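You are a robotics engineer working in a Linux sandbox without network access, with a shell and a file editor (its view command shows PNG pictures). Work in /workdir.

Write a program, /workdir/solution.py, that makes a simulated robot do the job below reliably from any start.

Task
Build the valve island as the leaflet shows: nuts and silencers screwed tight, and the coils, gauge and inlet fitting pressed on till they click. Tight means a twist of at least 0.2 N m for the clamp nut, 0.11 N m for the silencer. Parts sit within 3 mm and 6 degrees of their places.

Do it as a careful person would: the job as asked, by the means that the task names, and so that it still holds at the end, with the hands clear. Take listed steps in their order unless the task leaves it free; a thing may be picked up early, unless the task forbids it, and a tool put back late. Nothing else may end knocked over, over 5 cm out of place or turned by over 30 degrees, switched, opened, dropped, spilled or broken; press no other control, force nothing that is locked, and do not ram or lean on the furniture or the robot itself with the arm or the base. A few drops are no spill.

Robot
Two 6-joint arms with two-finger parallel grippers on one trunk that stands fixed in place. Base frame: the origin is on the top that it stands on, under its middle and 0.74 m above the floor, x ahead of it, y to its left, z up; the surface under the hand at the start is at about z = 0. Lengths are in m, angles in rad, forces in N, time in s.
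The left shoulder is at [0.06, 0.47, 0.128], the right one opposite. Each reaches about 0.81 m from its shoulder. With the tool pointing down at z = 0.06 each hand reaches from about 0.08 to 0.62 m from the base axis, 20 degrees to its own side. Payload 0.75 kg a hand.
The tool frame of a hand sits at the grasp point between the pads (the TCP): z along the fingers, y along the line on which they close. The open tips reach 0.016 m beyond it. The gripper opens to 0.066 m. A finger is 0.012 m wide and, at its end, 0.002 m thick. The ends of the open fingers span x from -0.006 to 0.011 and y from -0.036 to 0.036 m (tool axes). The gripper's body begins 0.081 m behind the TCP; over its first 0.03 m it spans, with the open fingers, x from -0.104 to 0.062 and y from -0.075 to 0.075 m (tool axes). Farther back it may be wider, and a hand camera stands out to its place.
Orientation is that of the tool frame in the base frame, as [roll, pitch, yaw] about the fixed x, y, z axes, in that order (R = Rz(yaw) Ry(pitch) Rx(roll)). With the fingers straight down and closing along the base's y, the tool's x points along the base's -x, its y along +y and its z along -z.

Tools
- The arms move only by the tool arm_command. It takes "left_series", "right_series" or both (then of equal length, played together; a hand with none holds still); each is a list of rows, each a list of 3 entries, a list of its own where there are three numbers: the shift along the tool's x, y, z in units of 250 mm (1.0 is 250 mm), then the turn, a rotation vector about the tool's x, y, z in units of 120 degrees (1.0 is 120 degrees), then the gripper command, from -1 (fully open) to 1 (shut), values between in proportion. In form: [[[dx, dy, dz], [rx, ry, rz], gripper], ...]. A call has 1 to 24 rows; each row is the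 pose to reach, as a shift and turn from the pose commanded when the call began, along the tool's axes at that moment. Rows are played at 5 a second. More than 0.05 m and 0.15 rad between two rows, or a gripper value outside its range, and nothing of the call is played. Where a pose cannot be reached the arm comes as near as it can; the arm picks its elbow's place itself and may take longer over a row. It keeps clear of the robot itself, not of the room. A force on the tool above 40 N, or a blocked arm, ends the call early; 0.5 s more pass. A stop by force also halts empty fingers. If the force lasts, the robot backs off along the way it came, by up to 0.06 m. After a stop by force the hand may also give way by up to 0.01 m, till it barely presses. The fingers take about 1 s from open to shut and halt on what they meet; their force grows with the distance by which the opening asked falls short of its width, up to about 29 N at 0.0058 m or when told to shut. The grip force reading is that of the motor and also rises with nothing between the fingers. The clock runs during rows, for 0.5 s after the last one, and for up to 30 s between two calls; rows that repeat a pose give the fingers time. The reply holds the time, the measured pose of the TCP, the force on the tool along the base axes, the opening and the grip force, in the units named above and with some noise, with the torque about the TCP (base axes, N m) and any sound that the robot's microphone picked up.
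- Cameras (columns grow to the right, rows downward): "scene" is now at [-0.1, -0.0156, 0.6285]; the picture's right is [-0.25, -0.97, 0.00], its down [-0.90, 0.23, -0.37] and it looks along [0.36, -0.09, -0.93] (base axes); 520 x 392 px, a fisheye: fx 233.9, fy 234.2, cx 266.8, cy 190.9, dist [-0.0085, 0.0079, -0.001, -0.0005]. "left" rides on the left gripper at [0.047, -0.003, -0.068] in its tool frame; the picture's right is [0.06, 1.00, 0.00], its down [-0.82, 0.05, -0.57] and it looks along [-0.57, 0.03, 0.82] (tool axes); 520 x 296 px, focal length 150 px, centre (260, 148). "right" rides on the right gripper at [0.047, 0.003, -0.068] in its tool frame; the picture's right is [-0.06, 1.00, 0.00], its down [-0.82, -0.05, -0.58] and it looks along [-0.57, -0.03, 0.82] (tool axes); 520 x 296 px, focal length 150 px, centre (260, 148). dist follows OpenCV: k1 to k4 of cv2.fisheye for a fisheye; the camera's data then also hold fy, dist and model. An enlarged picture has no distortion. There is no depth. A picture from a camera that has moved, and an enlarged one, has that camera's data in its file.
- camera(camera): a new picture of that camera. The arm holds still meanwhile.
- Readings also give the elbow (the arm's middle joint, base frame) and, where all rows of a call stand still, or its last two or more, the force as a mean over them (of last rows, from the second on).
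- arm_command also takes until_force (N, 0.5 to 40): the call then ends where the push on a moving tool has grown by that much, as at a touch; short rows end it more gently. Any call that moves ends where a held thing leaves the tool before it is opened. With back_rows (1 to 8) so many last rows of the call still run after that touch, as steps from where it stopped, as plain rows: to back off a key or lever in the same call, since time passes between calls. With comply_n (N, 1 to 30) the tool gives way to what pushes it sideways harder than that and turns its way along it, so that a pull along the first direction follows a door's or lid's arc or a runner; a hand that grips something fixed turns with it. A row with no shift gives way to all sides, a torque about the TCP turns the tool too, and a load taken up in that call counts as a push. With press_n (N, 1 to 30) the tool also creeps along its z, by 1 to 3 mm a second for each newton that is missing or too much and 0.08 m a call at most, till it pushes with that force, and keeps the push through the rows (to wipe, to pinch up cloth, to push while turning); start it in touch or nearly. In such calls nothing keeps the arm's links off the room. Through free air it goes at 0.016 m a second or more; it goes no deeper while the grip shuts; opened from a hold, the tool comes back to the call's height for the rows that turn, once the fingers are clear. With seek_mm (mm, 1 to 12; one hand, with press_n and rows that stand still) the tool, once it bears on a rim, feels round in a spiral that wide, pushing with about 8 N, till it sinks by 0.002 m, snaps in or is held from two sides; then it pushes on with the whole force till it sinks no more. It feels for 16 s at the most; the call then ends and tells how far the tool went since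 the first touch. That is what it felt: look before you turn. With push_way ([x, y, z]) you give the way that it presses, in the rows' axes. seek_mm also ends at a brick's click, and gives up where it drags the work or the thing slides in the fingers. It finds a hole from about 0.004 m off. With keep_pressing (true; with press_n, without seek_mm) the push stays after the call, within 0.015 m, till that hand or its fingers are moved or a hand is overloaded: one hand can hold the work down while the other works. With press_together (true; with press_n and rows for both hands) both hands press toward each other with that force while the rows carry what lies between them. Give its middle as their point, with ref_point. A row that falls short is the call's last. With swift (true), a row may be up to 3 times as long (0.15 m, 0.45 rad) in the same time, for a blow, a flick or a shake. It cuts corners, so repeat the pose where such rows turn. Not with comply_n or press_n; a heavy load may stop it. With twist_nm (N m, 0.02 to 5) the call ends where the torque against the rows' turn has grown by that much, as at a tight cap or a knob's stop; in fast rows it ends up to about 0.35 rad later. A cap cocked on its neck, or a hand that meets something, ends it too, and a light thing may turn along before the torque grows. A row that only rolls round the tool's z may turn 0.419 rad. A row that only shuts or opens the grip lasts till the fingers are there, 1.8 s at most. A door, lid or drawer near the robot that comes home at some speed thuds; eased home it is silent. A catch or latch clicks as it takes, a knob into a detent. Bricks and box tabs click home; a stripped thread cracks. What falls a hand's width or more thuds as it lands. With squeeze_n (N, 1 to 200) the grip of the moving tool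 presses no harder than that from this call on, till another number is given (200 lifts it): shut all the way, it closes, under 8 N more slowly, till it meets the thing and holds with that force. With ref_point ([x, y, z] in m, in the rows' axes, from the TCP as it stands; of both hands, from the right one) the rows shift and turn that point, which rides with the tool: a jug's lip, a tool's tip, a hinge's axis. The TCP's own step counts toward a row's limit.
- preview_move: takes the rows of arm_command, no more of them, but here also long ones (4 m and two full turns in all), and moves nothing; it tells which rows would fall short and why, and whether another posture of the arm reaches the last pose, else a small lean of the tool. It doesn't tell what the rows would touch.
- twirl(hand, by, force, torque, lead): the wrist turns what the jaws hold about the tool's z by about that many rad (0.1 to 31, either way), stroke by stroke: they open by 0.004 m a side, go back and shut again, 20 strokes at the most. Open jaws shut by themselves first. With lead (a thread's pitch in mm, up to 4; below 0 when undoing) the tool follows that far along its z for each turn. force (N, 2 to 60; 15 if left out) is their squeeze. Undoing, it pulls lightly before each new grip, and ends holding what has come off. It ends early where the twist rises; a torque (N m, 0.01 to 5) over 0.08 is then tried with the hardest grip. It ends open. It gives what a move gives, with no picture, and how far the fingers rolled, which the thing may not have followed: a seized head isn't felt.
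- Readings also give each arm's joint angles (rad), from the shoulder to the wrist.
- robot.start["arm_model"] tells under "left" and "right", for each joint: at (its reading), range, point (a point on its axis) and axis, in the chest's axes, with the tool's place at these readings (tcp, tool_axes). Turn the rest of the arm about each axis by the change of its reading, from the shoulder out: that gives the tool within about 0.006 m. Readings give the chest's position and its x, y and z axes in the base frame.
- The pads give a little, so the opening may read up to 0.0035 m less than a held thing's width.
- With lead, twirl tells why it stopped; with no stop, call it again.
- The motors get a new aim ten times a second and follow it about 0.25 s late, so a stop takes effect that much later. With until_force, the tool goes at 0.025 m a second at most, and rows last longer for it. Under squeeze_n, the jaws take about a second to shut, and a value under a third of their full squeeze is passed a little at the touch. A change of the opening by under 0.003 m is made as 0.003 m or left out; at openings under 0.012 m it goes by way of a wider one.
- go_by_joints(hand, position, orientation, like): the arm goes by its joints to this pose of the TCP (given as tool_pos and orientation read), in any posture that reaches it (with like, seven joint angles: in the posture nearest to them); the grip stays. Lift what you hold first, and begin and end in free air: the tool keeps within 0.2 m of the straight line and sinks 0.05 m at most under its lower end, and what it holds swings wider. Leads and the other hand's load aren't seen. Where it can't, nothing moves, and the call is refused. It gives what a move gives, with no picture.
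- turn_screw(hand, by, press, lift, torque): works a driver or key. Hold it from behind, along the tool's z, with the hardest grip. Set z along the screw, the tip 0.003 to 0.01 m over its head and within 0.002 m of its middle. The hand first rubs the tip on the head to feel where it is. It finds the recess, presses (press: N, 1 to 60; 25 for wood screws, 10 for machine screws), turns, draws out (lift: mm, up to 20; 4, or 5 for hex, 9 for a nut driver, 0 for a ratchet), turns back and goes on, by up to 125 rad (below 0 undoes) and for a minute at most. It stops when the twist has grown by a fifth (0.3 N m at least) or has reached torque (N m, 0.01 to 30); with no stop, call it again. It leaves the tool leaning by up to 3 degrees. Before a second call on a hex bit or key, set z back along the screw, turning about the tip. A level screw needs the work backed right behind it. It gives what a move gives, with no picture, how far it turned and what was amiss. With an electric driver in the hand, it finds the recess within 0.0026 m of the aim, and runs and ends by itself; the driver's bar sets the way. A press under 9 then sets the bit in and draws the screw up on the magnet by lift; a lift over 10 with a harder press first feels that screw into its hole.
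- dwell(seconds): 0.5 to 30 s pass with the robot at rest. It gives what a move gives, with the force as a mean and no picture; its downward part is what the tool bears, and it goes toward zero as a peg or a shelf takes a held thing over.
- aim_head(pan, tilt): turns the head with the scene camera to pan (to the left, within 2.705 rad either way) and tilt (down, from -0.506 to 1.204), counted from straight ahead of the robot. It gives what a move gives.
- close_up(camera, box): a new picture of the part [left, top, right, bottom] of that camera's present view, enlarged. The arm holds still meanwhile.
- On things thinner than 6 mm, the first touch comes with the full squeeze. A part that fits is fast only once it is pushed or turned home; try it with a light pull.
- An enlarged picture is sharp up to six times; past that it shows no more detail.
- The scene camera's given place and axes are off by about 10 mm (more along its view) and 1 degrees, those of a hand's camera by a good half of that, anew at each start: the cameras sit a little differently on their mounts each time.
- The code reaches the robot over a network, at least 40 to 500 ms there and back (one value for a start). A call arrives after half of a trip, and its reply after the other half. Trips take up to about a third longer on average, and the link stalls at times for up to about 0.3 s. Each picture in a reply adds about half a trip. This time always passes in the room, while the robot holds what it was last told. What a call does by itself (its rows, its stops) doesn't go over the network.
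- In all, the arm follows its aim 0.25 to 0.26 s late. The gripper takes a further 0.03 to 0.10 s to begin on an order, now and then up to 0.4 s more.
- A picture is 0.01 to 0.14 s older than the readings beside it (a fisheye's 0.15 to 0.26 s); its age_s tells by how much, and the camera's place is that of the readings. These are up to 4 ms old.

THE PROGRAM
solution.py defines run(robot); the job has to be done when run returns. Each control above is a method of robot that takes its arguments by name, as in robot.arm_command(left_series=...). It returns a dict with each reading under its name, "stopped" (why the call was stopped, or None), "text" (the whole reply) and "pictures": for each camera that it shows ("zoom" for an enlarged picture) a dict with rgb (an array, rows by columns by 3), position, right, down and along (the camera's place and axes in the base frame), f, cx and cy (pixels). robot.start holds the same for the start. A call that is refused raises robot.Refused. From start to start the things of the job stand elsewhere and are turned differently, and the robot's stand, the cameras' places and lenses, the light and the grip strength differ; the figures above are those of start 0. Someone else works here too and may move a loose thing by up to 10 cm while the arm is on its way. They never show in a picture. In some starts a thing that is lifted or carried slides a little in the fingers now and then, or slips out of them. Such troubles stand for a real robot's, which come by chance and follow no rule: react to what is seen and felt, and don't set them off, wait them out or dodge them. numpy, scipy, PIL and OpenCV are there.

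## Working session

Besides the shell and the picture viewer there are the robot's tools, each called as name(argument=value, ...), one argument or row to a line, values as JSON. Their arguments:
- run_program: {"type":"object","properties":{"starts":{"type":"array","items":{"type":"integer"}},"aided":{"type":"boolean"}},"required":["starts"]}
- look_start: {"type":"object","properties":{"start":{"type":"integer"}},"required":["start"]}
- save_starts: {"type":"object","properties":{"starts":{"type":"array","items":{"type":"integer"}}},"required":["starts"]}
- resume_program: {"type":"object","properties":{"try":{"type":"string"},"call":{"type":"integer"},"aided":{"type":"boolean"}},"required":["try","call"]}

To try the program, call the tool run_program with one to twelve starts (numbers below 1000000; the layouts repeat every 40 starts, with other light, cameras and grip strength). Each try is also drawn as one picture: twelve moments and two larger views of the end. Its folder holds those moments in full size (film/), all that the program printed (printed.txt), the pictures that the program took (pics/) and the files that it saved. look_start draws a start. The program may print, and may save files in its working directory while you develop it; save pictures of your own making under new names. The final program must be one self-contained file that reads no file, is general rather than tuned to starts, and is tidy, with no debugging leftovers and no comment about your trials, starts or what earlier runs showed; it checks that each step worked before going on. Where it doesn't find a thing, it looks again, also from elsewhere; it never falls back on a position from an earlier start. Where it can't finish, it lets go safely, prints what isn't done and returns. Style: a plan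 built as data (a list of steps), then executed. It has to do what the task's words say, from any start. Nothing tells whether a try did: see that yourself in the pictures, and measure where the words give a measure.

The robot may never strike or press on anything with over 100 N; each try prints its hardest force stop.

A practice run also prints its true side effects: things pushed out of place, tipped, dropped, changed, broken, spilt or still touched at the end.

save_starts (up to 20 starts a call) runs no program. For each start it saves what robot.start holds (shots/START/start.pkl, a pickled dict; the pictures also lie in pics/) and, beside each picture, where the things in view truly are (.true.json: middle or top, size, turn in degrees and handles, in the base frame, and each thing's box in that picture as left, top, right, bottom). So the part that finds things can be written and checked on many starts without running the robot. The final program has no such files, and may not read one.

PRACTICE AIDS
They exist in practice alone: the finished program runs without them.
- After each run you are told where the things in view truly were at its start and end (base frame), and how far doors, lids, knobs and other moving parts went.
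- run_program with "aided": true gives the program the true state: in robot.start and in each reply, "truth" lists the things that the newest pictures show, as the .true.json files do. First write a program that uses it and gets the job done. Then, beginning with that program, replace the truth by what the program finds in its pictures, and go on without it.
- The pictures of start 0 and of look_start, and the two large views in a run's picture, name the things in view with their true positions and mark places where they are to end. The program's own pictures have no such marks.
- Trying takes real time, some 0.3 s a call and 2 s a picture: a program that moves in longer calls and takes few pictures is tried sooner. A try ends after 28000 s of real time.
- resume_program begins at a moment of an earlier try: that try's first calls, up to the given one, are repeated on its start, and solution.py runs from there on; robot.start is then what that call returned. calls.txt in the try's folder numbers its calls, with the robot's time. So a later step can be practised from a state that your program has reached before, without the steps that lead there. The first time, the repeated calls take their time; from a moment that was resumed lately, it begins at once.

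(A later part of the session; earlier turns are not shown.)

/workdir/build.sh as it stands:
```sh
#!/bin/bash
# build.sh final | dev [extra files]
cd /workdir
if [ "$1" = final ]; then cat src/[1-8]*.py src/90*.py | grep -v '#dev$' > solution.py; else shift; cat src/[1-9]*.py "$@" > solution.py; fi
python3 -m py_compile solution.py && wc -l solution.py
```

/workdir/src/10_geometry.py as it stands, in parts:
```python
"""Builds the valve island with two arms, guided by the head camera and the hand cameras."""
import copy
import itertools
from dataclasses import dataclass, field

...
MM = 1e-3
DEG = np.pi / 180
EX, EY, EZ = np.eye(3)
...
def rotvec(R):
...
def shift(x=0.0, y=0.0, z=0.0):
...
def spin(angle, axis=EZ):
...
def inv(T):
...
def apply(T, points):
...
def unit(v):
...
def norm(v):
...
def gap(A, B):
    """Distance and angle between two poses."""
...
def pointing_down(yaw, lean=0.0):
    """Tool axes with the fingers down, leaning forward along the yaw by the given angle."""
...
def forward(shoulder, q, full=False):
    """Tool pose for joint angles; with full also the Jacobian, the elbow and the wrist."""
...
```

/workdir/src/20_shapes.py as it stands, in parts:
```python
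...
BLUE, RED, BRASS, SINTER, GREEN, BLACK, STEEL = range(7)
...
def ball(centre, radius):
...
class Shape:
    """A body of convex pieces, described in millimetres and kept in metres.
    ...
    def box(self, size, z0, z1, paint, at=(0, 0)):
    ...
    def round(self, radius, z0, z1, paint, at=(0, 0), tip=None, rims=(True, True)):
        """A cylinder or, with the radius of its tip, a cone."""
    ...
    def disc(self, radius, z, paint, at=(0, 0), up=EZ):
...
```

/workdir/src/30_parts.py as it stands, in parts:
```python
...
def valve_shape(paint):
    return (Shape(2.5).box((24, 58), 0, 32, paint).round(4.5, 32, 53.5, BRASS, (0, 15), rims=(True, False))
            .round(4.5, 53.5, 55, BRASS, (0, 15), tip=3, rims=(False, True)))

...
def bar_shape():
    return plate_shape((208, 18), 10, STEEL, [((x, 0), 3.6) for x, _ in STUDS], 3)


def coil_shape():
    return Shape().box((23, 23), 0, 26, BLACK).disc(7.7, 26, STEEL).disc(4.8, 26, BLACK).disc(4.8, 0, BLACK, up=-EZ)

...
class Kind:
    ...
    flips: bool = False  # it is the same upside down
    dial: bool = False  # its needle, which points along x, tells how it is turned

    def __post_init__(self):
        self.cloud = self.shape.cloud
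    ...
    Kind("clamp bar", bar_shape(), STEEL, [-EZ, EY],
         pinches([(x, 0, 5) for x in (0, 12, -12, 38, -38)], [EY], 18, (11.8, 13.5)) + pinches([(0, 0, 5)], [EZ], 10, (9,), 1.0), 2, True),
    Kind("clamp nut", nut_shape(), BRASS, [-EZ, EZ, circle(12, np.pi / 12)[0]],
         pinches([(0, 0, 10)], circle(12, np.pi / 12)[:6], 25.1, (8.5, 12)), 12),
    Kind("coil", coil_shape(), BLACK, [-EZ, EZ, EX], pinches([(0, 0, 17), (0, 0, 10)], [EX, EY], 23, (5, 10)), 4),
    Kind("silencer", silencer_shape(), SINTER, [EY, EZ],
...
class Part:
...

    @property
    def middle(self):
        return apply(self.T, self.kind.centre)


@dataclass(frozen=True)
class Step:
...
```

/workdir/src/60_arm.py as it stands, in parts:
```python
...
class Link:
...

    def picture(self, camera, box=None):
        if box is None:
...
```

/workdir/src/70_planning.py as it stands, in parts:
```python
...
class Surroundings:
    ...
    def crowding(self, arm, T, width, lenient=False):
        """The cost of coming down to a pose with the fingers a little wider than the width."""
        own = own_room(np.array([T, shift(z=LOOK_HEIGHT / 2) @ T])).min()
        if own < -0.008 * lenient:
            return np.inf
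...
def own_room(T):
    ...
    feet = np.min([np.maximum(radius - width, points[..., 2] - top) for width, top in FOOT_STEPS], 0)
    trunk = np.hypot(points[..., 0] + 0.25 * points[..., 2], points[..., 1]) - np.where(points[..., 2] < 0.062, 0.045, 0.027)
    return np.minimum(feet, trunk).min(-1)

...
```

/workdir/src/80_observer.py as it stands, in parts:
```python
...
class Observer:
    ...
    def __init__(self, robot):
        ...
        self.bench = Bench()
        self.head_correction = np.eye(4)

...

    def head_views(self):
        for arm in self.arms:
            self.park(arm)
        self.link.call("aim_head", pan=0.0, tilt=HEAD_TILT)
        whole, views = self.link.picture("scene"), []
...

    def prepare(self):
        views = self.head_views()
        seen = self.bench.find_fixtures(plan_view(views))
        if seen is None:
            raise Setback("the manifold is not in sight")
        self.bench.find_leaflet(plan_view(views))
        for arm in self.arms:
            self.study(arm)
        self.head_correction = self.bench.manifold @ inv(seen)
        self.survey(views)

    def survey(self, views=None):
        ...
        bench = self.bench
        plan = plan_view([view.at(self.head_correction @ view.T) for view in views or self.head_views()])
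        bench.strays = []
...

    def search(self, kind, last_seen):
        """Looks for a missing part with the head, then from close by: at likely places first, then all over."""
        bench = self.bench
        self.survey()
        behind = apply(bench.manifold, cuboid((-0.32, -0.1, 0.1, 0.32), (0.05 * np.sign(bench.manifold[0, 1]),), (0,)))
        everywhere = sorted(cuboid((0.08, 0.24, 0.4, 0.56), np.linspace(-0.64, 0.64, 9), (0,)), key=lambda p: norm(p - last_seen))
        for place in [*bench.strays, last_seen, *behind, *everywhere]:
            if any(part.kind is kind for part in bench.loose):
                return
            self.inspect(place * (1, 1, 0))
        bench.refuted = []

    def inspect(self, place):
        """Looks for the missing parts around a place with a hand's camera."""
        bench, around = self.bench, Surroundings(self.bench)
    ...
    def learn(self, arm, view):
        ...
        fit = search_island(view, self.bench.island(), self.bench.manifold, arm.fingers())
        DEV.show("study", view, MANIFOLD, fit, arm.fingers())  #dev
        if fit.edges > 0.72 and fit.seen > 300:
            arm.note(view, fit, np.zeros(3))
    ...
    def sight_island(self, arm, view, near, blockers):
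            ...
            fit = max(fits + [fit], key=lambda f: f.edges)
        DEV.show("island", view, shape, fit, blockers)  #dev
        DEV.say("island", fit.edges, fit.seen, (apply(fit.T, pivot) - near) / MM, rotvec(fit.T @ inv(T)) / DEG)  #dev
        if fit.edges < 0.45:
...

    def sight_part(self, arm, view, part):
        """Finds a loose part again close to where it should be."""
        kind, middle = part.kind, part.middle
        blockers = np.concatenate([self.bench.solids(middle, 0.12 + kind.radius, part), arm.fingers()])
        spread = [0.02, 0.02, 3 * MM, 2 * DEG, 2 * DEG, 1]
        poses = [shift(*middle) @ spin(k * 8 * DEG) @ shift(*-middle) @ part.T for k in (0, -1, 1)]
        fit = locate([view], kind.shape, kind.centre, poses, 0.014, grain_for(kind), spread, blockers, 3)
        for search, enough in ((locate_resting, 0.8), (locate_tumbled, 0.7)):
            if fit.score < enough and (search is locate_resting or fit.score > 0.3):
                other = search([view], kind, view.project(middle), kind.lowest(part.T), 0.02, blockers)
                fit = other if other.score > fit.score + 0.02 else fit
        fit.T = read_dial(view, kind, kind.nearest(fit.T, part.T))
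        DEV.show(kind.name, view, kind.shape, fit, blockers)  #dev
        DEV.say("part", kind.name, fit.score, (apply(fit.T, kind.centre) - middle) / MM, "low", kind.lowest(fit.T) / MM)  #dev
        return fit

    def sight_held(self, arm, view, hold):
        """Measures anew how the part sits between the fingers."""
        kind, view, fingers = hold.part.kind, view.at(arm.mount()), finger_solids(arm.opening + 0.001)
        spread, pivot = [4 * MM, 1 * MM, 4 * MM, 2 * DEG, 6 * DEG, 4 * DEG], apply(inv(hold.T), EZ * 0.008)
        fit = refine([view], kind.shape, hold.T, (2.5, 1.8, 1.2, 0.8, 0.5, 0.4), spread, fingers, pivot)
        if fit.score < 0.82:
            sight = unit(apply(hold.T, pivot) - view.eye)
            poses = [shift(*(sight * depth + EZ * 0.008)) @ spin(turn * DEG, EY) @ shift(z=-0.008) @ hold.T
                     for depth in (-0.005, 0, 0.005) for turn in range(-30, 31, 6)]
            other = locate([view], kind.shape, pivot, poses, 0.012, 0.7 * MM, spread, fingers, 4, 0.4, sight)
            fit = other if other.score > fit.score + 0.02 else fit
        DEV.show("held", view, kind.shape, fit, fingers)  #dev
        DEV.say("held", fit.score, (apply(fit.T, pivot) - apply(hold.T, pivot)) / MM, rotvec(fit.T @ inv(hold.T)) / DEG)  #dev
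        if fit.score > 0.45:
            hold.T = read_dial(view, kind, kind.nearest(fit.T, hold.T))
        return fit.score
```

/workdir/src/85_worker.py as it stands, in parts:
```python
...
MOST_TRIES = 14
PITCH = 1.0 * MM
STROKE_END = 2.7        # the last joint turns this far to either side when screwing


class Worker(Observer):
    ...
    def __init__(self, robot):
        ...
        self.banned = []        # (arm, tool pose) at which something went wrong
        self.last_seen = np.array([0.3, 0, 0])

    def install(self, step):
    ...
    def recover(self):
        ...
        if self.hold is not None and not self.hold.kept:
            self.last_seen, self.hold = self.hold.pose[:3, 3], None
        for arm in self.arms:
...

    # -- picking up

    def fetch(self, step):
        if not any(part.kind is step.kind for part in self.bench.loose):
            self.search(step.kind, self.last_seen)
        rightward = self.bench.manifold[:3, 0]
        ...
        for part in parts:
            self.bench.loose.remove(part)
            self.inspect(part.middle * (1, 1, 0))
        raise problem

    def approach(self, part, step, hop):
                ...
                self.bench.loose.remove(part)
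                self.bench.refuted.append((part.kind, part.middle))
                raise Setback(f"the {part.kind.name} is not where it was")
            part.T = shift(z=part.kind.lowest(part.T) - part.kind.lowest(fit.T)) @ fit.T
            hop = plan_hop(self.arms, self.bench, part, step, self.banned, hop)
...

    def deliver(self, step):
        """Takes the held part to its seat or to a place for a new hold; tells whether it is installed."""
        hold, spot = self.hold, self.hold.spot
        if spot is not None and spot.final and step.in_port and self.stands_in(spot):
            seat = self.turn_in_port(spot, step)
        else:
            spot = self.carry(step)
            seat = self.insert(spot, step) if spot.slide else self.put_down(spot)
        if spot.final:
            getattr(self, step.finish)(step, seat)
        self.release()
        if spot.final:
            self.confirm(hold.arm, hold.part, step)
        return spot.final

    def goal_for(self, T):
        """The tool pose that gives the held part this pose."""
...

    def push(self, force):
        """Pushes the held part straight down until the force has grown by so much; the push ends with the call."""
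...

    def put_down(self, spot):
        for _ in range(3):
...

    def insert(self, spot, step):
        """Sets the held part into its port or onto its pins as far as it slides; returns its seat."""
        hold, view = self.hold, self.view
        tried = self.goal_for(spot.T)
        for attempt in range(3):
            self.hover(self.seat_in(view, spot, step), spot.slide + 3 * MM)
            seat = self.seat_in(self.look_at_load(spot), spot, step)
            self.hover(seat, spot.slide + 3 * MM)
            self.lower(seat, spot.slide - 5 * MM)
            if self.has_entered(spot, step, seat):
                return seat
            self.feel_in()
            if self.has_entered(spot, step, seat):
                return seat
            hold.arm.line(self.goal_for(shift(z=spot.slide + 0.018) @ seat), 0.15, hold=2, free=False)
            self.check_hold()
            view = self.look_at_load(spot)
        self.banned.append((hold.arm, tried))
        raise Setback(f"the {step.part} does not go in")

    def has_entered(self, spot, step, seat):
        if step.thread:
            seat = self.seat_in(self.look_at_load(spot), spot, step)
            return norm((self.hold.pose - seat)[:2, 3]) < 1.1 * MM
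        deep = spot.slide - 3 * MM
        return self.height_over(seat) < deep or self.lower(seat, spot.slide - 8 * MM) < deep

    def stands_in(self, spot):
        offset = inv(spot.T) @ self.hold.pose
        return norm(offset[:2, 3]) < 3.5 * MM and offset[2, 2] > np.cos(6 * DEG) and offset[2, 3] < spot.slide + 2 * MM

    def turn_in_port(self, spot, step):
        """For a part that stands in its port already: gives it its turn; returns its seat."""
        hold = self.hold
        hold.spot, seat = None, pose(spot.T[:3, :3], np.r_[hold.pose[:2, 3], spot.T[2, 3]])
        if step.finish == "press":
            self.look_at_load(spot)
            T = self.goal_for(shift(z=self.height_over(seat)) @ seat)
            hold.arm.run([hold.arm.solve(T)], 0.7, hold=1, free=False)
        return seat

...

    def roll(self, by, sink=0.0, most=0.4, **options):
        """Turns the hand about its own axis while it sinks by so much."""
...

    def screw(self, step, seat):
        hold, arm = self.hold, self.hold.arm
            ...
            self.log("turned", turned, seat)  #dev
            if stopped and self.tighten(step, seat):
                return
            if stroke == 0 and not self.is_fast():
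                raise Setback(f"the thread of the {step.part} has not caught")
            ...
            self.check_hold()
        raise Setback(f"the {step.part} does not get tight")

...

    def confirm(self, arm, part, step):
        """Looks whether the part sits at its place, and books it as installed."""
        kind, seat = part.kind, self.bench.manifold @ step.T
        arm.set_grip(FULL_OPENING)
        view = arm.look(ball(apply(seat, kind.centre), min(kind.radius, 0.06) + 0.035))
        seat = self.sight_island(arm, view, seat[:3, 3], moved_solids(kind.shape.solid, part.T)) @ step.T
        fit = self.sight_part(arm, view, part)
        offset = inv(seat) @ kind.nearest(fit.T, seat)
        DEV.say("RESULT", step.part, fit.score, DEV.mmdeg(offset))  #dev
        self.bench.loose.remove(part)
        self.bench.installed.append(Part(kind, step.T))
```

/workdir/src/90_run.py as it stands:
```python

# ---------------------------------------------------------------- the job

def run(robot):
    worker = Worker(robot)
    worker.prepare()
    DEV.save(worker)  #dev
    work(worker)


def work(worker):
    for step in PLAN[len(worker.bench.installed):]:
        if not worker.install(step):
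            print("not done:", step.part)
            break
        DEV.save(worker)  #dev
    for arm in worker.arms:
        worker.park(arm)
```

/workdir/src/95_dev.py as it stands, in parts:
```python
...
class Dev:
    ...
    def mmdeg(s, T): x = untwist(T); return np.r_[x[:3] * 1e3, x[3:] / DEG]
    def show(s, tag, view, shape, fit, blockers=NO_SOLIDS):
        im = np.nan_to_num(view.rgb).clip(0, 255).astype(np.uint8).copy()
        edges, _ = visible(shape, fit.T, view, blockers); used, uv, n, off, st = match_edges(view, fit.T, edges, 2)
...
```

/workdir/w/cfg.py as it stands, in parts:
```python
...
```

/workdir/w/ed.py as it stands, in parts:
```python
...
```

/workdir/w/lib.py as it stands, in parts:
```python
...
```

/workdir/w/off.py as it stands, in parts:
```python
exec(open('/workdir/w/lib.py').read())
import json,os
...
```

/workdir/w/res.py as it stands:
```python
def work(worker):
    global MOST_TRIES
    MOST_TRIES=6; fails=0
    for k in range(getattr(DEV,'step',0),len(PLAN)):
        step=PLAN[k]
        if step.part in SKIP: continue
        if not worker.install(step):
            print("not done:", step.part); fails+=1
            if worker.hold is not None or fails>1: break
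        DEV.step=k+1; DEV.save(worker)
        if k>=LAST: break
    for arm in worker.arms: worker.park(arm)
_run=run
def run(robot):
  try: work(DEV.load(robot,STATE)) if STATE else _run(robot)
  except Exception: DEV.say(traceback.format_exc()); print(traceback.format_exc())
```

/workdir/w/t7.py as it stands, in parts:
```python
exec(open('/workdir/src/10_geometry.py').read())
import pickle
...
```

View /workdir/w/c.png

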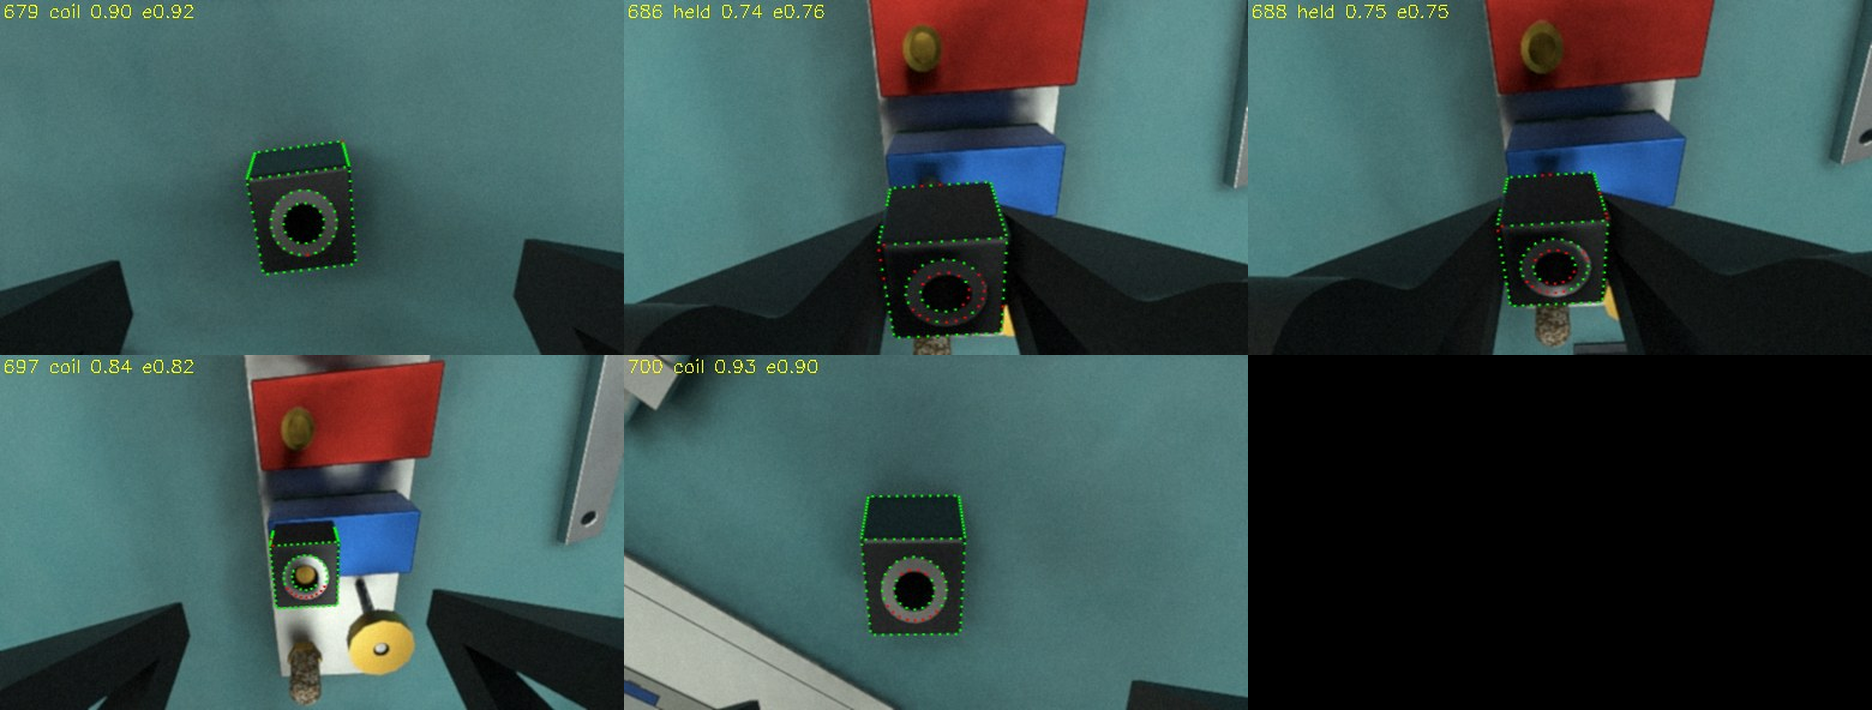

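```bash
cd /workdir; df -h . | tail -1; du -sh runs shots; python3 - <<'E'
exec(open('/workdir/w/ed.py').read())
sub('95_dev.py',"""    def show(s, tag, view, shape, fit, blockers=NO_SOLIDS):
""","""    def raw(s, tag, views, fit, blockers, **extra):
        V = [(cv2.imencode('.jpg', np.nan_to_num(v.rgb).clip(0, 255).astype(np.uint8), [cv2.IMWRITE_JPEG_QUALITY, 96])[1], v.f, v.centre, v.T, v.up) for v in views]
        with open('raw.pkl', 'ab') as f: pickle.dump(dict(n=s.n, tag=tag, views=V, T=fit.T, score=fit.score, edges=fit.edges, blockers=blockers.astype(np.float32), **extra), f)
    def show(s, tag, view, shape, fit, blockers=NO_SOLIDS):
""")
E
cat > w/tr.py <<'E'
def run(robot):
    w=DEV.load(robot,STATE); out=[]
    for arm in w.arms[::-1]:
        sg=1 if arm.side=='left' else -1
        w.travel(arm,pose(pointing_down(-sg*1.5),(0.16,0.02*sg,0.2)))
        for x,y in itertools.product((0.04,0.06,0.075,0.09,0.105,0.12),(-0.06,-0.03,0,0.03,0.06,0.09)):
          for yaw in (0,-45,-90,-135,-180):
            R=pointing_down(sg*yaw*DEG); rows=arm.rows([pose(R,(x,y*sg,0.22)),pose(R,(x,y*sg,0.015))])
            try: t=robot.preview_move(**rows)['text']
            except robot.Refused as e: t='REF '+str(e)
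            out.append((arm.side,x,y*sg,sg*yaw,t))
        break
    DEV.keep('tr',out); print(out[0],out[50])
E
echo "STATE='/workdir/runs/018_start1/st/216.pkl'" > w/cfg.py; ./build.sh dev w/cfg.py w/tr.py
```

```text
/dev/vda        252G  1.9G   80G   3% /
377M	runs
88M	shots
2394 solution.py
```

resume_program(
  try="018_start1",
  call=216,
)

```text
start 1: the program ran to its end; ended at 496 s after 183 calls; force stops 0; side effects: none; picture: runs/019_start1/film.png
truly, at the start (base frame, m): clamp bar middle [0.39, 0.14, 0.005], turned 77.0 degrees; seal plate middle [0.23, 0.337, 0.017], turned -90.0 degrees; blue valve middle [0.325, -0.067, 0.028], turned -30.0 degrees; seal plate middle [0.23, 0.289, 0.017], turned -90.0 degrees; red valve middle [0.154, -0.073, 0.028], turned -45.0 degrees; seal plate middle [0.23, 0.241, 0.017], turned -90.0 degrees; blue valve middle [0.08, 0.034, 0.028], turned 14.0 degrees; seal plate middle [0.23, 0.193, 0.017], turned -90.0 degrees; silver valve middle [0.153, 0.179, 0.028], turned -74.0 degrees; solenoid coil middle [0.418, -0.118, 0.013], turned 100.0 degrees; solenoid coil middle [0.302, -0.436, 0.013], turned 135.0 degrees; solenoid coil middle [0.482, -0.181, 0.013], turned 37.0 degrees; solenoid coil middle [0.463, -0.467, 0.013], turned 23.0 degrees; clamp nut middle [0.365, -0.001, 0.008], turned 85.0 degrees; clamp nut middle [0.143, 0.044, 0.008], turned 115.0 degrees; silencer middle [0.204, -0.519, 0.009], turned 178.0 degrees
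truly, at the end (base frame, m): clamp bar middle [0.39, 0.14, 0.005], turned 77.0 degrees; seal plate middle [0.25, 0.01, 0.035], turned -90.0 degrees; blue valve middle [0.325, -0.067, 0.028], turned -30.0 degrees; seal plate middle [0.23, 0.289, 0.017], turned -90.0 degrees; red valve middle [0.154, -0.073, 0.028], turned -45.0 degrees; seal plate middle [0.23, 0.241, 0.017], turned -90.0 degrees; blue valve middle [0.08, 0.034, 0.028], turned 14.0 degrees; seal plate middle [0.23, 0.193, 0.017], turned -90.0 degrees; silver valve middle [0.153, 0.179, 0.028], turned -74.0 degrees; solenoid coil middle [0.418, -0.118, 0.013], turned 100.0 degrees; solenoid coil middle [0.302, -0.436, 0.013], turned 135.0 degrees; solenoid coil middle [0.482, -0.181, 0.013], turned 37.0 degrees; clamp nut middle [0.365, -0.001, 0.008], turned 85.0 degrees; clamp nut middle [0.143, 0.044, 0.008], turned 115.0 degrees; silencer middle [0.268, -0.188, 0.048], turned -98.0 degrees; silencer middle [0.268, 0.088, 0.048], turned -150.0 degrees
('right', 0.04, 0.06, 0, "right hand would fall short: row 2 (row 2: the arm would meet the robot's body; short by 0.056 m and 0.0 rad; no clear posture reaches the last pose from here)") ('right', 0.06, -0.06, 0, "right hand would fall short: row 2 (row 2: the arm would meet the robot's body; short by 0.028 m and 0.0 rad; no clear posture reaches the last pose from here; it does with the tool turned by [0.524, 0.0, 0.0] rad about the base axes)")
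```

```bash
cd /workdir; python3 - <<'E'
import pickle,re,numpy as np
o=pickle.load(open('runs/019_start1/tr.pkl','rb'))
D={}
for s,x,y,yaw,t in o:
    m=re.search(r'row 2: ([^;]*); short by ([\d.]+) m',t)
    D[x,y,yaw]=('%4d%s'%(float(m.group(2))*1e3,' ' if 'body' in m.group(1) else '?')) if m else ('   . ' if 'short' not in t and 'REF' not in t else '  ?? ')
for yaw in sorted({k[2] for k in D}):
    print('yaw',yaw,sorted({k[1] for k in D}))
    for x in sorted({k[0] for k in D}): print(x,'\t',''.join(D[x,y,yaw] for y in sorted({k[1] for k in D})))
print({re.sub(r'[\d.]+','',t)[:130] for *_,t in o})
E
```

```text
yaw 0 [-0.09, -0.06, -0.03, 0, 0.03, 0.06]
0.04 	   23   64   82  111   83   56 
0.06 	    .   28   38   51   39   18 
0.075 	    .    .    .    8    .    . 
0.09 	    .    .    .    .    .    . 
0.105 	    .    .    .    .    .    . 
0.12 	    .    .    .    .    .    . 
yaw 45 [-0.09, -0.06, -0.03, 0, 0.03, 0.06]
0.04 	   22   96  142  101   78   29 
0.06 	    .   43   85   66   18    . 
0.075 	    .   26   54   41    .    . 
0.09 	    .    .   24    4    .    . 
0.105 	    .    .    .    .    .    . 
0.12 	    .    .    .    .    .    . 
yaw 90 [-0.09, -0.06, -0.03, 0, 0.03, 0.06]
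0.04 	    .   34  141  161  148   37 
0.06 	    .   24   83   98   83   17 
0.075 	    .   10   54   63   53    . 
0.09 	    .    .   23   31   22    . 
0.105 	    .    .    .    .    .    . 
0.12 	    .    .    .    .    .   ?? 
yaw 135 [-0.09, -0.06, -0.03, 0, 0.03, 0.06]
0.04 	  127  176  128   97  141   99 
0.06 	   72  114   60   68   77   38 
0.075 	   27   68   12   40   50   13 
0.09 	    .   22    .    9   18    . 
0.105 	    .    .    .    .    .    . 
0.12 	    .    .    .    .    .    . 
yaw 180 [-0.09, -0.06, -0.03, 0, 0.03, 0.06]
0.04 	   20   58   ??   ??   ??   53 
0.06 	    .   16  155  179  168   11 
0.075 	    .    .  111  132  119    . 
0.09 	    .    .   69   85   68    . 
0.105 	    .    .   27   39   21    . 
0.12 	    .    .    .    .    .    . 
{'every row is in reach', "right hand would fall short: row ,  (row : the arm would meet the robot's body; short by  m and  rad; no clear posture reaches the", 'right hand would fall short: row  (row : the arm is stretched; short by  m and  rad; another posture of the arm reaches the last p', "right hand would fall short: row  (row : the arm would meet the robot's body; short by  m and  rad; no clear posture reaches the l"}
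```

```bash
cd /workdir; cat > w/tr2.py <<'E'
exec(open('/workdir/w/lib.py').read())
import re
o=pickle.load(open('runs/019_start1/tr.pkl','rb')); P=[];free=[]
for s,x,y,yaw,t in o:
    m=re.search(r'row 2: ([^;]*); short by ([\d.]+) m',t)
    if m and 'body' in m.group(1): P.append(pose(pointing_down(yaw*DEG),(x,y,.015+float(m.group(2)))))
    elif 'every' in t: free.append(pose(pointing_down(yaw*DEG),(x,y,.015)))
P=np.array(P);free=np.array(free)
def room(T,a):
    p=HAND_POINTS@T[...,:3,:3].swapaxes(-1,-2)+T[...,None,:3,3]
    return (np.hypot(p[...,0]-a[0]+a[1]*p[...,2],p[...,1])-a[2]).min(-1)
r=least_squares(lambda a:room(P,a),[0,.3,.04],loss='soft_l1',f_scale=.002); print(r.x*1e3,np.percentile(r.fun*1e3,[0,5,25,50,75,95,100]),np.sort(room(free,r.x))[:8]*1e3)
print(np.percentile(own_room(P)*1e3,[0,5,25,50,75,95,100]))
E
python3 w/tr2.py
```

```text
[ 27.84 392.72  31.98] [-11.93  -8.91  -3.45   0.07   4.01  11.73  17.81] [-7.53 -7.53 -5.92 -4.34 -0.54  0.02  0.93  1.77]
[-4.5  -1.71  2.79  8.53 13.55 21.38 26.76]
```

```bash
cd /workdir; cp -r src w/src_018; python3 - <<'E'
exec(open('/workdir/w/ed.py').read())
# trunk
sub('70_planning.py',"""    trunk = np.hypot(points[..., 0] + 0.25 * points[..., 2], points[..., 1]) - np.where(points[..., 2] < 0.062, 0.045, 0.027)
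""","""    trunk = np.hypot(points[..., 0] - np.minimum(0.028 - 0.39 * points[..., 2], 0.01), points[..., 1]) - 0.037
""")
sub('70_planning.py',"own = own_room(np.array([T, shift(z=LOOK_HEIGHT / 2) @ T])).min()","own = own_room(np.array([forward(arm.shoulder, arm.solve(shift(z=z) @ T)) for z in (0, LOOK_HEIGHT / 2)])).min()")
sub('70_planning.py',"if own < -0.008 * lenient:","if not own > -0.008 * lenient:")
# shapes
sub('30_parts.py',"""    return plate_shape((208, 18), 10, STEEL, [((x, 0), 3.6) for x, _ in STUDS], 3)
""","""    s = plate_shape((208, 18), 10, STEEL, [((x, 0), 3.6) for x, _ in STUDS], 2.2)
    s.edge[np.abs(s.edge[:, 3]) < 0.999, 12] *= 3       # only its ends and holes tell where it is along its length
    return s
""")
sub('30_parts.py',"Shape().box((23, 23), 0, 26, BLACK).disc(7.7, 26, STEEL).disc(4.8, 26, BLACK).disc(4.8, 0, BLACK, up=-EZ)",
 "(Shape().box((22.3, 22.3), 0, 25.2, BLACK).round(7.6, 25.2, 26, STEEL, rims=(False, True))\n            .disc(4.8, 26, BLACK).disc(4.8, 0, BLACK, up=-EZ))")
sub('30_parts.py',"box((24, 58), 0, 32, paint)","box((23.5, 57.3), 0, 31.7, paint)")
sub('30_parts.py',"pinches([(0, 0, 17), (0, 0, 10)], [EX, EY], 23, (5, 10))","pinches([(0, 0, 17), (0, 0, 9)], [EX, EY], 22.5, (7.5, 11))")
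sub('30_parts.py',"""tells how it is turned
""","""tells how it is turned
    eyelets: tuple = ()  # the holes of a long part
""")
sub('30_parts.py',"pinches([(0, 0, 5)], [EZ], 10, (9,), 1.0), 2, True),","pinches([(0, 0, 5)], [EZ], 10, (9,), 1.0),\n         2, True, eyelets=tuple((x * MM, 0, 5 * MM) for x, _ in STUDS)),")
# observer
between('80_observer.py',"    def sight_part(",None,'''    def sight_part(self, arm, view, part):
        """Finds a loose part again close to where it should be."""
        kind, middle = part.kind, part.middle
        blockers = np.concatenate([self.bench.solids(middle, 0.12 + kind.radius, part), arm.fingers()])
        spread = [0.02, 0.02, 3 * MM, 2 * DEG, 2 * DEG, 1]
        poses = [shift(*middle) @ spin(k * 8 * DEG) @ shift(*-middle) @ part.T for k in (0, -1, 1)]
        fit = locate([view], kind.shape, kind.centre, poses, 0.014, grain_for(kind), spread, blockers, 3)
        for search, enough in ((locate_resting, 0.8), (locate_tumbled, 0.7)):
            if fit.score < enough and (search is locate_resting or fit.score > 0.3):
                other = search([view], kind, view.project(middle), kind.lowest(part.T), 0.02, blockers)
                fit = other if other.score > fit.score + 0.02 else fit
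        views = [view] + self.sight_eyelets(arm, view, kind, fit, spread, blockers, kind.centre)
        fit.T = read_dial(view, kind, kind.nearest(fit.T, part.T))
        DEV.raw("part", views, fit, blockers, kind=kind.name, prior=part.T)  #dev
        DEV.show(kind.name, views[-1], kind.shape, fit, blockers)  #dev
        DEV.say("part", kind.name, fit.score, (apply(fit.T, kind.centre) - middle) / MM, "low", kind.lowest(fit.T) / MM)  #dev
        return fit

    def sight_held(self, arm, view, hold):
        """Measures anew how the part sits between the fingers."""
        kind, view, fingers = hold.part.kind, view.at(arm.mount()), finger_solids(arm.opening + 0.001)
        spread, pivot = [4 * MM, 1 * MM, 4 * MM, 2 * DEG, 6 * DEG, 4 * DEG], apply(inv(hold.T), EZ * 0.008)
        fit = refine([view], kind.shape, hold.T, (2.5, 1.8, 1.2, 0.8, 0.5, 0.4), spread, fingers, pivot)
        if fit.score < 0.82:
            sight = unit(apply(hold.T, pivot) - view.eye)
            poses = [shift(*(sight * depth + EZ * 0.008)) @ spin(turn * DEG, EY) @ shift(z=-0.008) @ hold.T
                     for depth in (-0.005, 0, 0.005) for turn in range(-30, 31, 6)]
            other = locate([view], kind.shape, pivot, poses, 0.012, 0.7 * MM, spread, fingers, 4, 0.4, sight)
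            fit = other if other.score > fit.score + 0.02 else fit
        views = [view] + self.sight_eyelets(arm, view, kind, fit, spread, fingers, pivot)
        DEV.raw("held", views, fit, fingers, kind=kind.name, prior=hold.T, opening=arm.opening)  #dev
        DEV.show("held", views[-1], kind.shape, fit, fingers)  #dev
        DEV.say("held", fit.score, (apply(fit.T, pivot) - apply(hold.T, pivot)) / MM, rotvec(fit.T @ inv(hold.T)) / DEG)  #dev
        if fit.score > 0.45:
            hold.T = read_dial(view, kind, kind.nearest(fit.T, hold.T))
        return fit.score

    @staticmethod
    def sight_eyelets(arm, view, kind, fit, spread, blockers, pivot):
        """Corrects a fit along the part's length by enlarged pictures of its holes; returns these pictures."""
        wide, zooms = View.of(arm.lens, np.ones(3), view.T), []
        for eyelet in kind.eyelets:
            hole = apply(fit.T, eyelet)
            if fit.score > 0.4 and wide.shows(wide.project(hole), 8):
                zooms.append(arm.look(apply(arm.tool @ arm.mount() @ inv(view.T), ball(hole, 0.028))).at(view.T))
                fits = [refine([view] + zooms, kind.shape, fit.T @ shift(x), (2.6, 2, 1.4, 0.9, 0.6), spread, blockers, pivot)
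                        for x in np.linspace(-0.014, 0.014, 9)]
                DEV.say("eyelet", np.array([f.score for f in fits]), np.array([(inv(fit.T) @ f.T)[0, 3] / MM for f in fits]))  #dev
                fit.T = max(fits, key=lambda other: other.score).T
        return zooms
''')
sub('80_observer.py','''        DEV.show("island", view, shape, fit, blockers)  #dev
''','''        DEV.raw("island", [view], fit, blockers, installed=[(p.kind.name, p.T) for p in self.bench.installed], prior=T, pivot=pivot)  #dev
        DEV.show("island", view, shape, fit, blockers)  #dev
''')
sub('80_observer.py','''        DEV.show("study", view, MANIFOLD, fit, arm.fingers())  #dev
''','''        DEV.raw("study", [view], fit, arm.fingers(), installed=[], prior=self.bench.manifold, pivot=np.zeros(3))  #dev
        DEV.show("study", view, MANIFOLD, fit, arm.fingers())  #dev
''')
between('80_observer.py',"    def search(","    def inspect(",'''    def search(self, kind, last_seen):
        """Looks for a missing part with the head, then from close by: at likely places first, then all over."""
        bench, missing = self.bench, self.bench.missing()[kind]
        self.survey()
        places = [*bench.strays, last_seen, *apply(bench.manifold, cuboid((-0.32, -0.1, 0.1, 0.32), (0.05 * np.sign(bench.manifold[0, 1]),), (0,)))]
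        if not any(part.kind is kind for part in bench.loose):
            places += sorted(cuboid((0.08, 0.24, 0.4, 0.56), np.linspace(-0.64, 0.64, 9), (0,)), key=lambda p: norm(p - last_seen))
        for place in places:
            if bench.missing()[kind] < max(missing, 1) and any(part.kind is kind for part in bench.loose):
                return
            self.inspect(place * (1, 1, 0))
        bench.refuted = []

''')
# worker
sub('85_worker.py',"""        self.last_seen = np.array([0.3, 0, 0])
""","""        self.last_seen, self.lost = np.array([0.3, 0, 0]), False
""")
sub('85_worker.py',"self.last_seen, self.hold = self.hold.pose[:3, 3], None","self.last_seen, self.lost, self.hold = self.hold.pose[:3, 3], True, None")
sub('85_worker.py',"""        if not any(part.kind is step.kind for part in self.bench.loose):
            self.search""","""        if self.lost or not any(part.kind is step.kind for part in self.bench.loose):
            self.lost = False
            self.search""")
sub('85_worker.py',"""                self.bench.loose.remove(part)
                self.bench.refuted.append((part.kind, part.middle))
                raise Setback(f"the {part.kind.name} is not where it was")
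""","""                self.bench.refuted.append((part.kind, part.middle))
                raise self.lose(part)
""")
sub('85_worker.py',"""    # -- picking up
""",'''    def lose(self, part):
        self.bench.loose.remove(part)
        self.last_seen, self.lost = part.middle, True
        return Setback(f"the {part.kind.name} is not where it was")

    def stand_down(self):
        """Puts a part that is still in a hand back where it was taken up, and moves the hands clear."""
        def put_back():
            self.travel(self.hold.arm, self.goal_for(shift(z=0.03) @ self.hold.part.T), self.hold.load)
            self.put_down(Spot(self.hold.part.T))

        for action in [put_back, self.release] * (self.hold is not None) + [functools.partial(self.park, arm) for arm in self.arms]:
            try:
                action()
            except Setback as setback:
                print(setback)

    # -- picking up
''')
sub('10_geometry.py',"import copy\n","import copy\nimport functools\n")
between('85_worker.py',"    def deliver(","    def goal_for(",'''    def deliver(self, step):
        """Takes the held part to its seat or to a place for a new hold; tells whether it is installed."""
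        hold, spot = self.hold, self.hold.spot
        if spot is not None and spot.final and self.stands_in(spot, step):
            seat = self.turn_in_place(spot, step)
        else:
            spot = self.carry(step)
            seat = self.insert(spot, step) if spot.slide else self.put_down(spot)
        if spot.final:
            getattr(self, step.finish)(spot, step, seat)
            self.confirm(hold.arm, hold.part, step)
        else:
            self.release()
        return spot.final

''')
between('85_worker.py',"    def push(","    def put_down(",'''    def push(self, arm, force):
        """Pushes straight down until the force has grown by so much; the push ends with the call."""
        down = arm.aim[:3, :3] @ arm.tool[:3, :3].T @ -EZ
        depths = np.linspace(0, 0.012 + 0.003 * force, 20)[1:]
        if not arm.play([shift(*(down * depth)) @ arm.aim for depth in depths], until_force=force)["stopped"]:
            arm.play([shift(*(-down * depths[-1] * share)) @ arm.aim for share in (0.25, 0.5, 0.75, 1)])
        DEV.say("pushed", force, self.link.readings[arm.side + "_ft_force"], arm.tool[:3, 3] / MM)  #dev

    def feel_in(self):
        arm = self.hold.arm
        arm.play([arm.aim] * 2, press_n=8, seek_mm=4, push_way=(arm.tool[:3, :3].T @ -EZ).tolist())
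        self.push(arm, 1)

''')
between('85_worker.py',"    def insert(","    def roll(",'''    def insert(self, spot, step):
        """Sets the held part into its port or onto its pins as far as it slides; returns its seat."""
        hold, view = self.hold, self.view
        tried = self.goal_for(spot.T)
        for attempt in range(3):
            self.hover(self.seat_in(view, spot, step), spot.slide + 4 * MM)
            seat = self.seat_in(self.look_at_load(spot), spot, step)
            self.hover(seat, spot.slide + 3 * MM)
            self.lower(seat, spot.slide - 5 * MM)
            if self.has_entered(spot, step, seat):
                return seat
            self.feel_in()
            felt = shift(*(hold.pose - seat)[:2, 3]) @ seat
            DEV.say("FELT", DEV.mmdeg(inv(seat) @ hold.pose))  #dev
            if gap(felt, seat)[0] < 4.5 * MM and self.has_entered(spot, step, felt):
                return felt
            hold.arm.line(self.goal_for(shift(z=spot.slide + 0.018) @ seat), 0.15, hold=2, free=False)
            self.check_hold()
            view = self.look_at_load(spot)
        self.banned.append((hold.arm, tried))
        raise Setback(f"the {step.part} does not go in")

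    def has_entered(self, spot, step, seat):
        if step.thread:
            offset = self.seen_offset(spot, step)
            return norm(offset[:2]) < 1.5 * MM and offset[2] < spot.slide - 1.5 * MM
        deep = spot.slide - 5 * MM
        return self.height_over(seat) < deep - MM or self.lower(seat, spot.slide - 9 * MM) < deep

    def seen_offset(self, spot, step):
        """How far from its seat a new picture shows the held part."""
        seat = self.seat_in(self.look_at_load(spot), spot, step)
        return (self.hold.pose - seat)[:3, 3]

    def stands_in(self, spot, step):
        """Whether the held part was taken up from its own port, stud or pins."""
        offset = inv(spot.T) @ self.hold.pose
        round_part = step.in_port or step.thread
        return (norm(offset[:2, 3]) < 3.5 * MM and offset[2, 2] > np.cos(8 * DEG)
                and offset[2, 3] < spot.slide + (2 if round_part else -5) * MM and (round_part or offset[0, 0] > np.cos(10 * DEG)))

    def turn_in_place(self, spot, step):
        """Gives its turn to a part that is in its place already; returns its seat."""
        hold = self.hold
        hold.spot, seat = None, pose(spot.T[:3, :3], np.r_[hold.pose[:2, 3], spot.T[2, 3]])
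        if step.finish == "press":
            self.look_at_load(spot)
            T = self.goal_for(shift(z=self.height_over(seat)) @ seat)
            hold.arm.run([hold.arm.solve(T)], 0.7, hold=1, free=False)
        return seat

    # -- making fast

    def bed(self, spot, step, seat):
        """Lowers the held part until it rests on its seat, and looks whether it does."""
        for force in (8, 14, None):
            for depth in (1.5, 4, 7):
                if self.lower(seat, -depth * MM, 0.12) < 1.2 * MM:
                    break
            offset = self.seen_offset(spot, step)
            if norm(offset[:2]) < 3 * MM and offset[2] < 3 * MM:
                return
            if force is None or norm(offset[:2]) > 4 * MM:
                break
            seat = shift(z=self.height_over(seat) - offset[2]) @ seat
            self.push(self.hold.arm, force)
        self.banned.append((self.hold.arm, self.goal_for(seat)))
        raise Setback(f"the {step.part} does not go down to its seat")

    def lay(self, spot, step, seat):
        self.bed(spot, step, seat)
        self.release()

    def press(self, spot, step, seat):
        """Presses the part home in the grip or, if it slides there, with the fingertips on its top."""
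        hold, arm = self.hold, self.hold.arm
        self.link.sounds = ""
        self.bed(spot, step, seat)
        home = self.clicks(arm, (20, 27)) or self.is_fast()
        self.release()
        if not home:
            top = apply(hold.part.T, 2 * step.kind.centre)
            arm.set_grip(hold.width / 2)
            arm.line(shift(*(top + EZ * 5 * MM - apply(arm.tool, FINGERTIPS))) @ arm.tool, 0.3, hold=2)
            home = self.clicks(arm, (20, 27, 33))
            arm.line(shift(z=0.04) @ arm.tool, 0.3, free=False)
        if not home:
            raise Setback(f"the {step.part} did not click")

    def clicks(self, arm, forces):
        for force in forces:
            if not self.link.heard_click:
                self.push(arm, force)
        return self.link.heard_click

    def is_fast(self):
        """Tries the held part with a light pull."""
        arm = self.hold.arm
        aim, height = arm.aim, arm.tool[2, 3]
        arm.line(shift(z=0.0065) @ arm.tool, 0.2, hold=1, free=False)
        fast = arm.tool[2, 3] - height < 3 * MM and arm.force[2] < -8 and self.hold.kept
        DEV.say("pulled", (arm.tool[2, 3] - height) / MM, arm.force)  #dev
        arm.play([aim] * 2)
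        return fast

''')
sub('85_worker.py',"def screw(self, step, seat):","def screw(self, spot, step, seat):")
sub('85_worker.py',"""            if stopped and self.tighten(step, seat):
                return
""","""            if stopped and self.tighten(step, seat):
                return self.release()
""")
sub('85_worker.py',"""        raise Setback(f"the {step.part} does not get tight")""","""        self.release()
        raise Setback(f"the {step.part} does not get tight")""")
between('85_worker.py',"    def confirm(",None,'''    def confirm(self, arm, part, step):
        """Looks whether the part sits at its place, and books it as installed if so."""
        kind, seat = part.kind, self.bench.manifold @ step.T
        arm.set_grip(FULL_OPENING)
        view = arm.look(ball(apply(seat, kind.centre), min(kind.radius, 0.06) + 0.035))
        seat = self.sight_island(arm, view, seat[:3, 3], moved_solids(kind.shape.solid, part.T)) @ step.T
        fit = self.sight_part(arm, view, part)
        if fit.score < LEAST_SCORE - 0.1:
            raise self.lose(part)
        offset = inv(seat) @ kind.nearest(fit.T, seat)
        DEV.say("RESULT", step.part, fit.score, DEV.mmdeg(shift(*-kind.centre) @ offset @ shift(*kind.centre)))  #dev
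        DEV.raw("result", [], fit, NO_SOLIDS, kind=kind.name, seat=step.T)  #dev
        error, slack = apply(offset, kind.centre) - kind.centre, 1 if step.finish == "lay" else 2
        angle = np.arccos(min(offset[2, 2], 1)) if step.thread else norm(rotvec(offset))
        if norm(error[:2]) > slack * 3 * MM or abs(error[2]) > slack * 3.5 * MM or angle > slack * 6 * DEG:
            part.T = self.bench.manifold @ step.T @ offset
            raise Setback(f"the {step.part} does not sit at its place")
        self.bench.loose.remove(part)
        self.bench.installed.append(Part(kind, step.T))
''')
sub('85_worker.py',"PITCH = 1.0 * MM\n","PITCH = 1.0 * MM\nFINGERTIPS = np.array([3.7, 0, 15.6]) * MM\n")
sub('60_arm.py',"""    def picture(self, camera""",'''    @property
    def heard_click(self):
        return "snap" in self.sounds or "click" in self.sounds

    def picture(self, camera''')
sub('60_arm.py',"""    @property
    def twist(self):""","""    @property
    def force(self):
        return np.array(self.link.readings[self.side + "_ft_force"])

    @property
    def twist(self):""")
sub('80_observer.py',"""    def prepare(self):
        views = self.head_views()
        seen = self.bench.find_fixtures(plan_view(views))
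        if seen is None:
            raise Setback("the manifold is not in sight")
""",'''    def prepare(self):
        """Finds the fixtures, learns the arms' errors from them, and finds the parts."""
        for pan in (0.0, 0.3, -0.3):
            views = self.head_views(pan)
            seen = self.bench.find_fixtures(plan_view(views))
            if seen is not None:
                break
        else:
            raise Setback("the manifold is not in sight")
        self.pan = pan
''')
sub('80_observer.py',"def head_views(self):","def head_views(self, pan):")
sub('80_observer.py','pan=0.0, tilt','pan=pan, tilt')
sub('80_observer.py',"views or self.head_views()","views or self.head_views(self.pan)")
sub('80_observer.py',"self.head_correction = np.eye(4)","self.pan, self.head_correction = 0.0, np.eye(4)")
open('/workdir/src/90_run.py','w').write('''

# ---------------------------------------------------------------- the job

def run(robot):
    worker, to_do = Worker(robot), list(PLAN)
    try:
        worker.prepare()
        DEV.save(worker)  #dev
        while to_do and worker.install(to_do[0]):
            to_do.pop(0)
    except Setback as setback:
        print(setback)
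    worker.stand_down()
    print("not done: " + ", ".join(step.part for step in to_do) if to_do else "the valve island is built")
''')
open('/workdir/w/res.py','w').write('''
def work(worker):
    global MOST_TRIES
    MOST_TRIES=8; fails=0
    for k in range(getattr(DEV,'step',0),len(PLAN)):
        step=PLAN[k]
        if step.part in SKIP: continue
        DEV.say("STEP",k,step.part)
        if not worker.install(step):
            print("not done:", step.part); DEV.say("FAILED",k,step.part); break
        DEV.step=k+1; DEV.save(worker)
        if k>=LAST: break
    worker.stand_down(); DEV.say("END")
def run(robot):
  try:
    if STATE: w=DEV.load(robot,STATE)
    else: w=Worker(robot); w.prepare(); DEV.save(w)
    work(w)
  except Exception: DEV.say("CRASH",traceback.format_exc()); print(traceback.format_exc())
''')
E
./b.sh 018 425 12
```

```text
2496 solution.py
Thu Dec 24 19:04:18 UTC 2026
```

resume_program(
  try="018_start1",
  call=425,
)

```text
start 1: the program ran to its end; ended at 946 s after 54 calls; force stops 1, the hardest at 40 N; side effects: none; picture: runs/020_start1/film.png
truly, at the start (base frame, m): clamp bar middle [0.39, 0.14, 0.005], turned 77.0 degrees; seal plate middle [0.23, 0.337, 0.017], turned -90.0 degrees; blue valve middle [0.325, -0.067, 0.028], turned -30.0 degrees; seal plate middle [0.23, 0.289, 0.017], turned -90.0 degrees; red valve middle [0.154, -0.073, 0.028], turned -45.0 degrees; seal plate middle [0.23, 0.241, 0.017], turned -90.0 degrees; blue valve middle [0.08, 0.034, 0.028], turned 14.0 degrees; seal plate middle [0.23, 0.193, 0.017], turned -90.0 degrees; silver valve middle [0.153, 0.179, 0.028], turned -74.0 degrees; solenoid coil middle [0.418, -0.118, 0.013], turned 100.0 degrees; solenoid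 coil middle [0.302, -0.436, 0.013], turned 135.0 degrees; solenoid coil middle [0.482, -0.181, 0.013], turned 37.0 degrees; solenoid coil middle [0.463, -0.467, 0.013], turned 23.0 degrees; clamp nut middle [0.365, -0.001, 0.008], turned 85.0 degrees; clamp nut middle [0.143, 0.044, 0.008], turned 115.0 degrees; silencer middle [0.204, -0.519, 0.009], turned 178.0 degrees
truly, at the end (base frame, m): clamp bar middle [0.389, 0.125, 0.005], turned 76.0 degrees; seal plate middle [0.25, 0.01, 0.035], turned -90.0 degrees; blue valve middle [0.25, -0.07, 0.066], turned -90.0 degrees; seal plate middle [0.25, -0.03, 0.035], turned -90.0 degrees; red valve middle [0.25, -0.03, 0.066], turned -90.0 degrees; seal plate middle [0.25, -0.07, 0.035], turned 90.0 degrees; blue valve middle [0.25, 0.01, 0.066], turned -90.0 degrees; seal plate middle [0.25, -0.11, 0.035], turned 89.0 degrees; silver valve middle [0.242, -0.093, 0.074], turned -90.0 degrees; solenoid coil middle [0.418, -0.118, 0.013], turned 100.0 degrees; solenoid coil middle [0.302, -0.436, 0.013], turned 135.0 degrees; solenoid coil middle [0.482, -0.181, 0.013], turned 37.0 degrees; solenoid coil middle [0.463, -0.467, 0.013], turned 23.0 degrees; clamp nut middle [0.365, -0.001, 0.008], turned 85.0 degrees; clamp nut middle [0.143, 0.044, 0.008], turned 115.0 degrees; silencer middle [0.268, -0.188, 0.048], turned -98.0 degrees
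clamp bar: the clamp bar does not go down to its seat
clamp bar: no hand can bring the clamp bar to its place
clamp bar: no hand can bring the clamp bar to its place
clamp bar: no hand can bring the clamp bar to its place
clamp bar: no hand can bring the clamp bar to its place
clamp bar: no hand can bring the clamp bar to its place
clamp bar: no hand can bring the clamp bar to its place
clamp bar: no hand can bring the clamp bar to its place
not done: clamp bar
```

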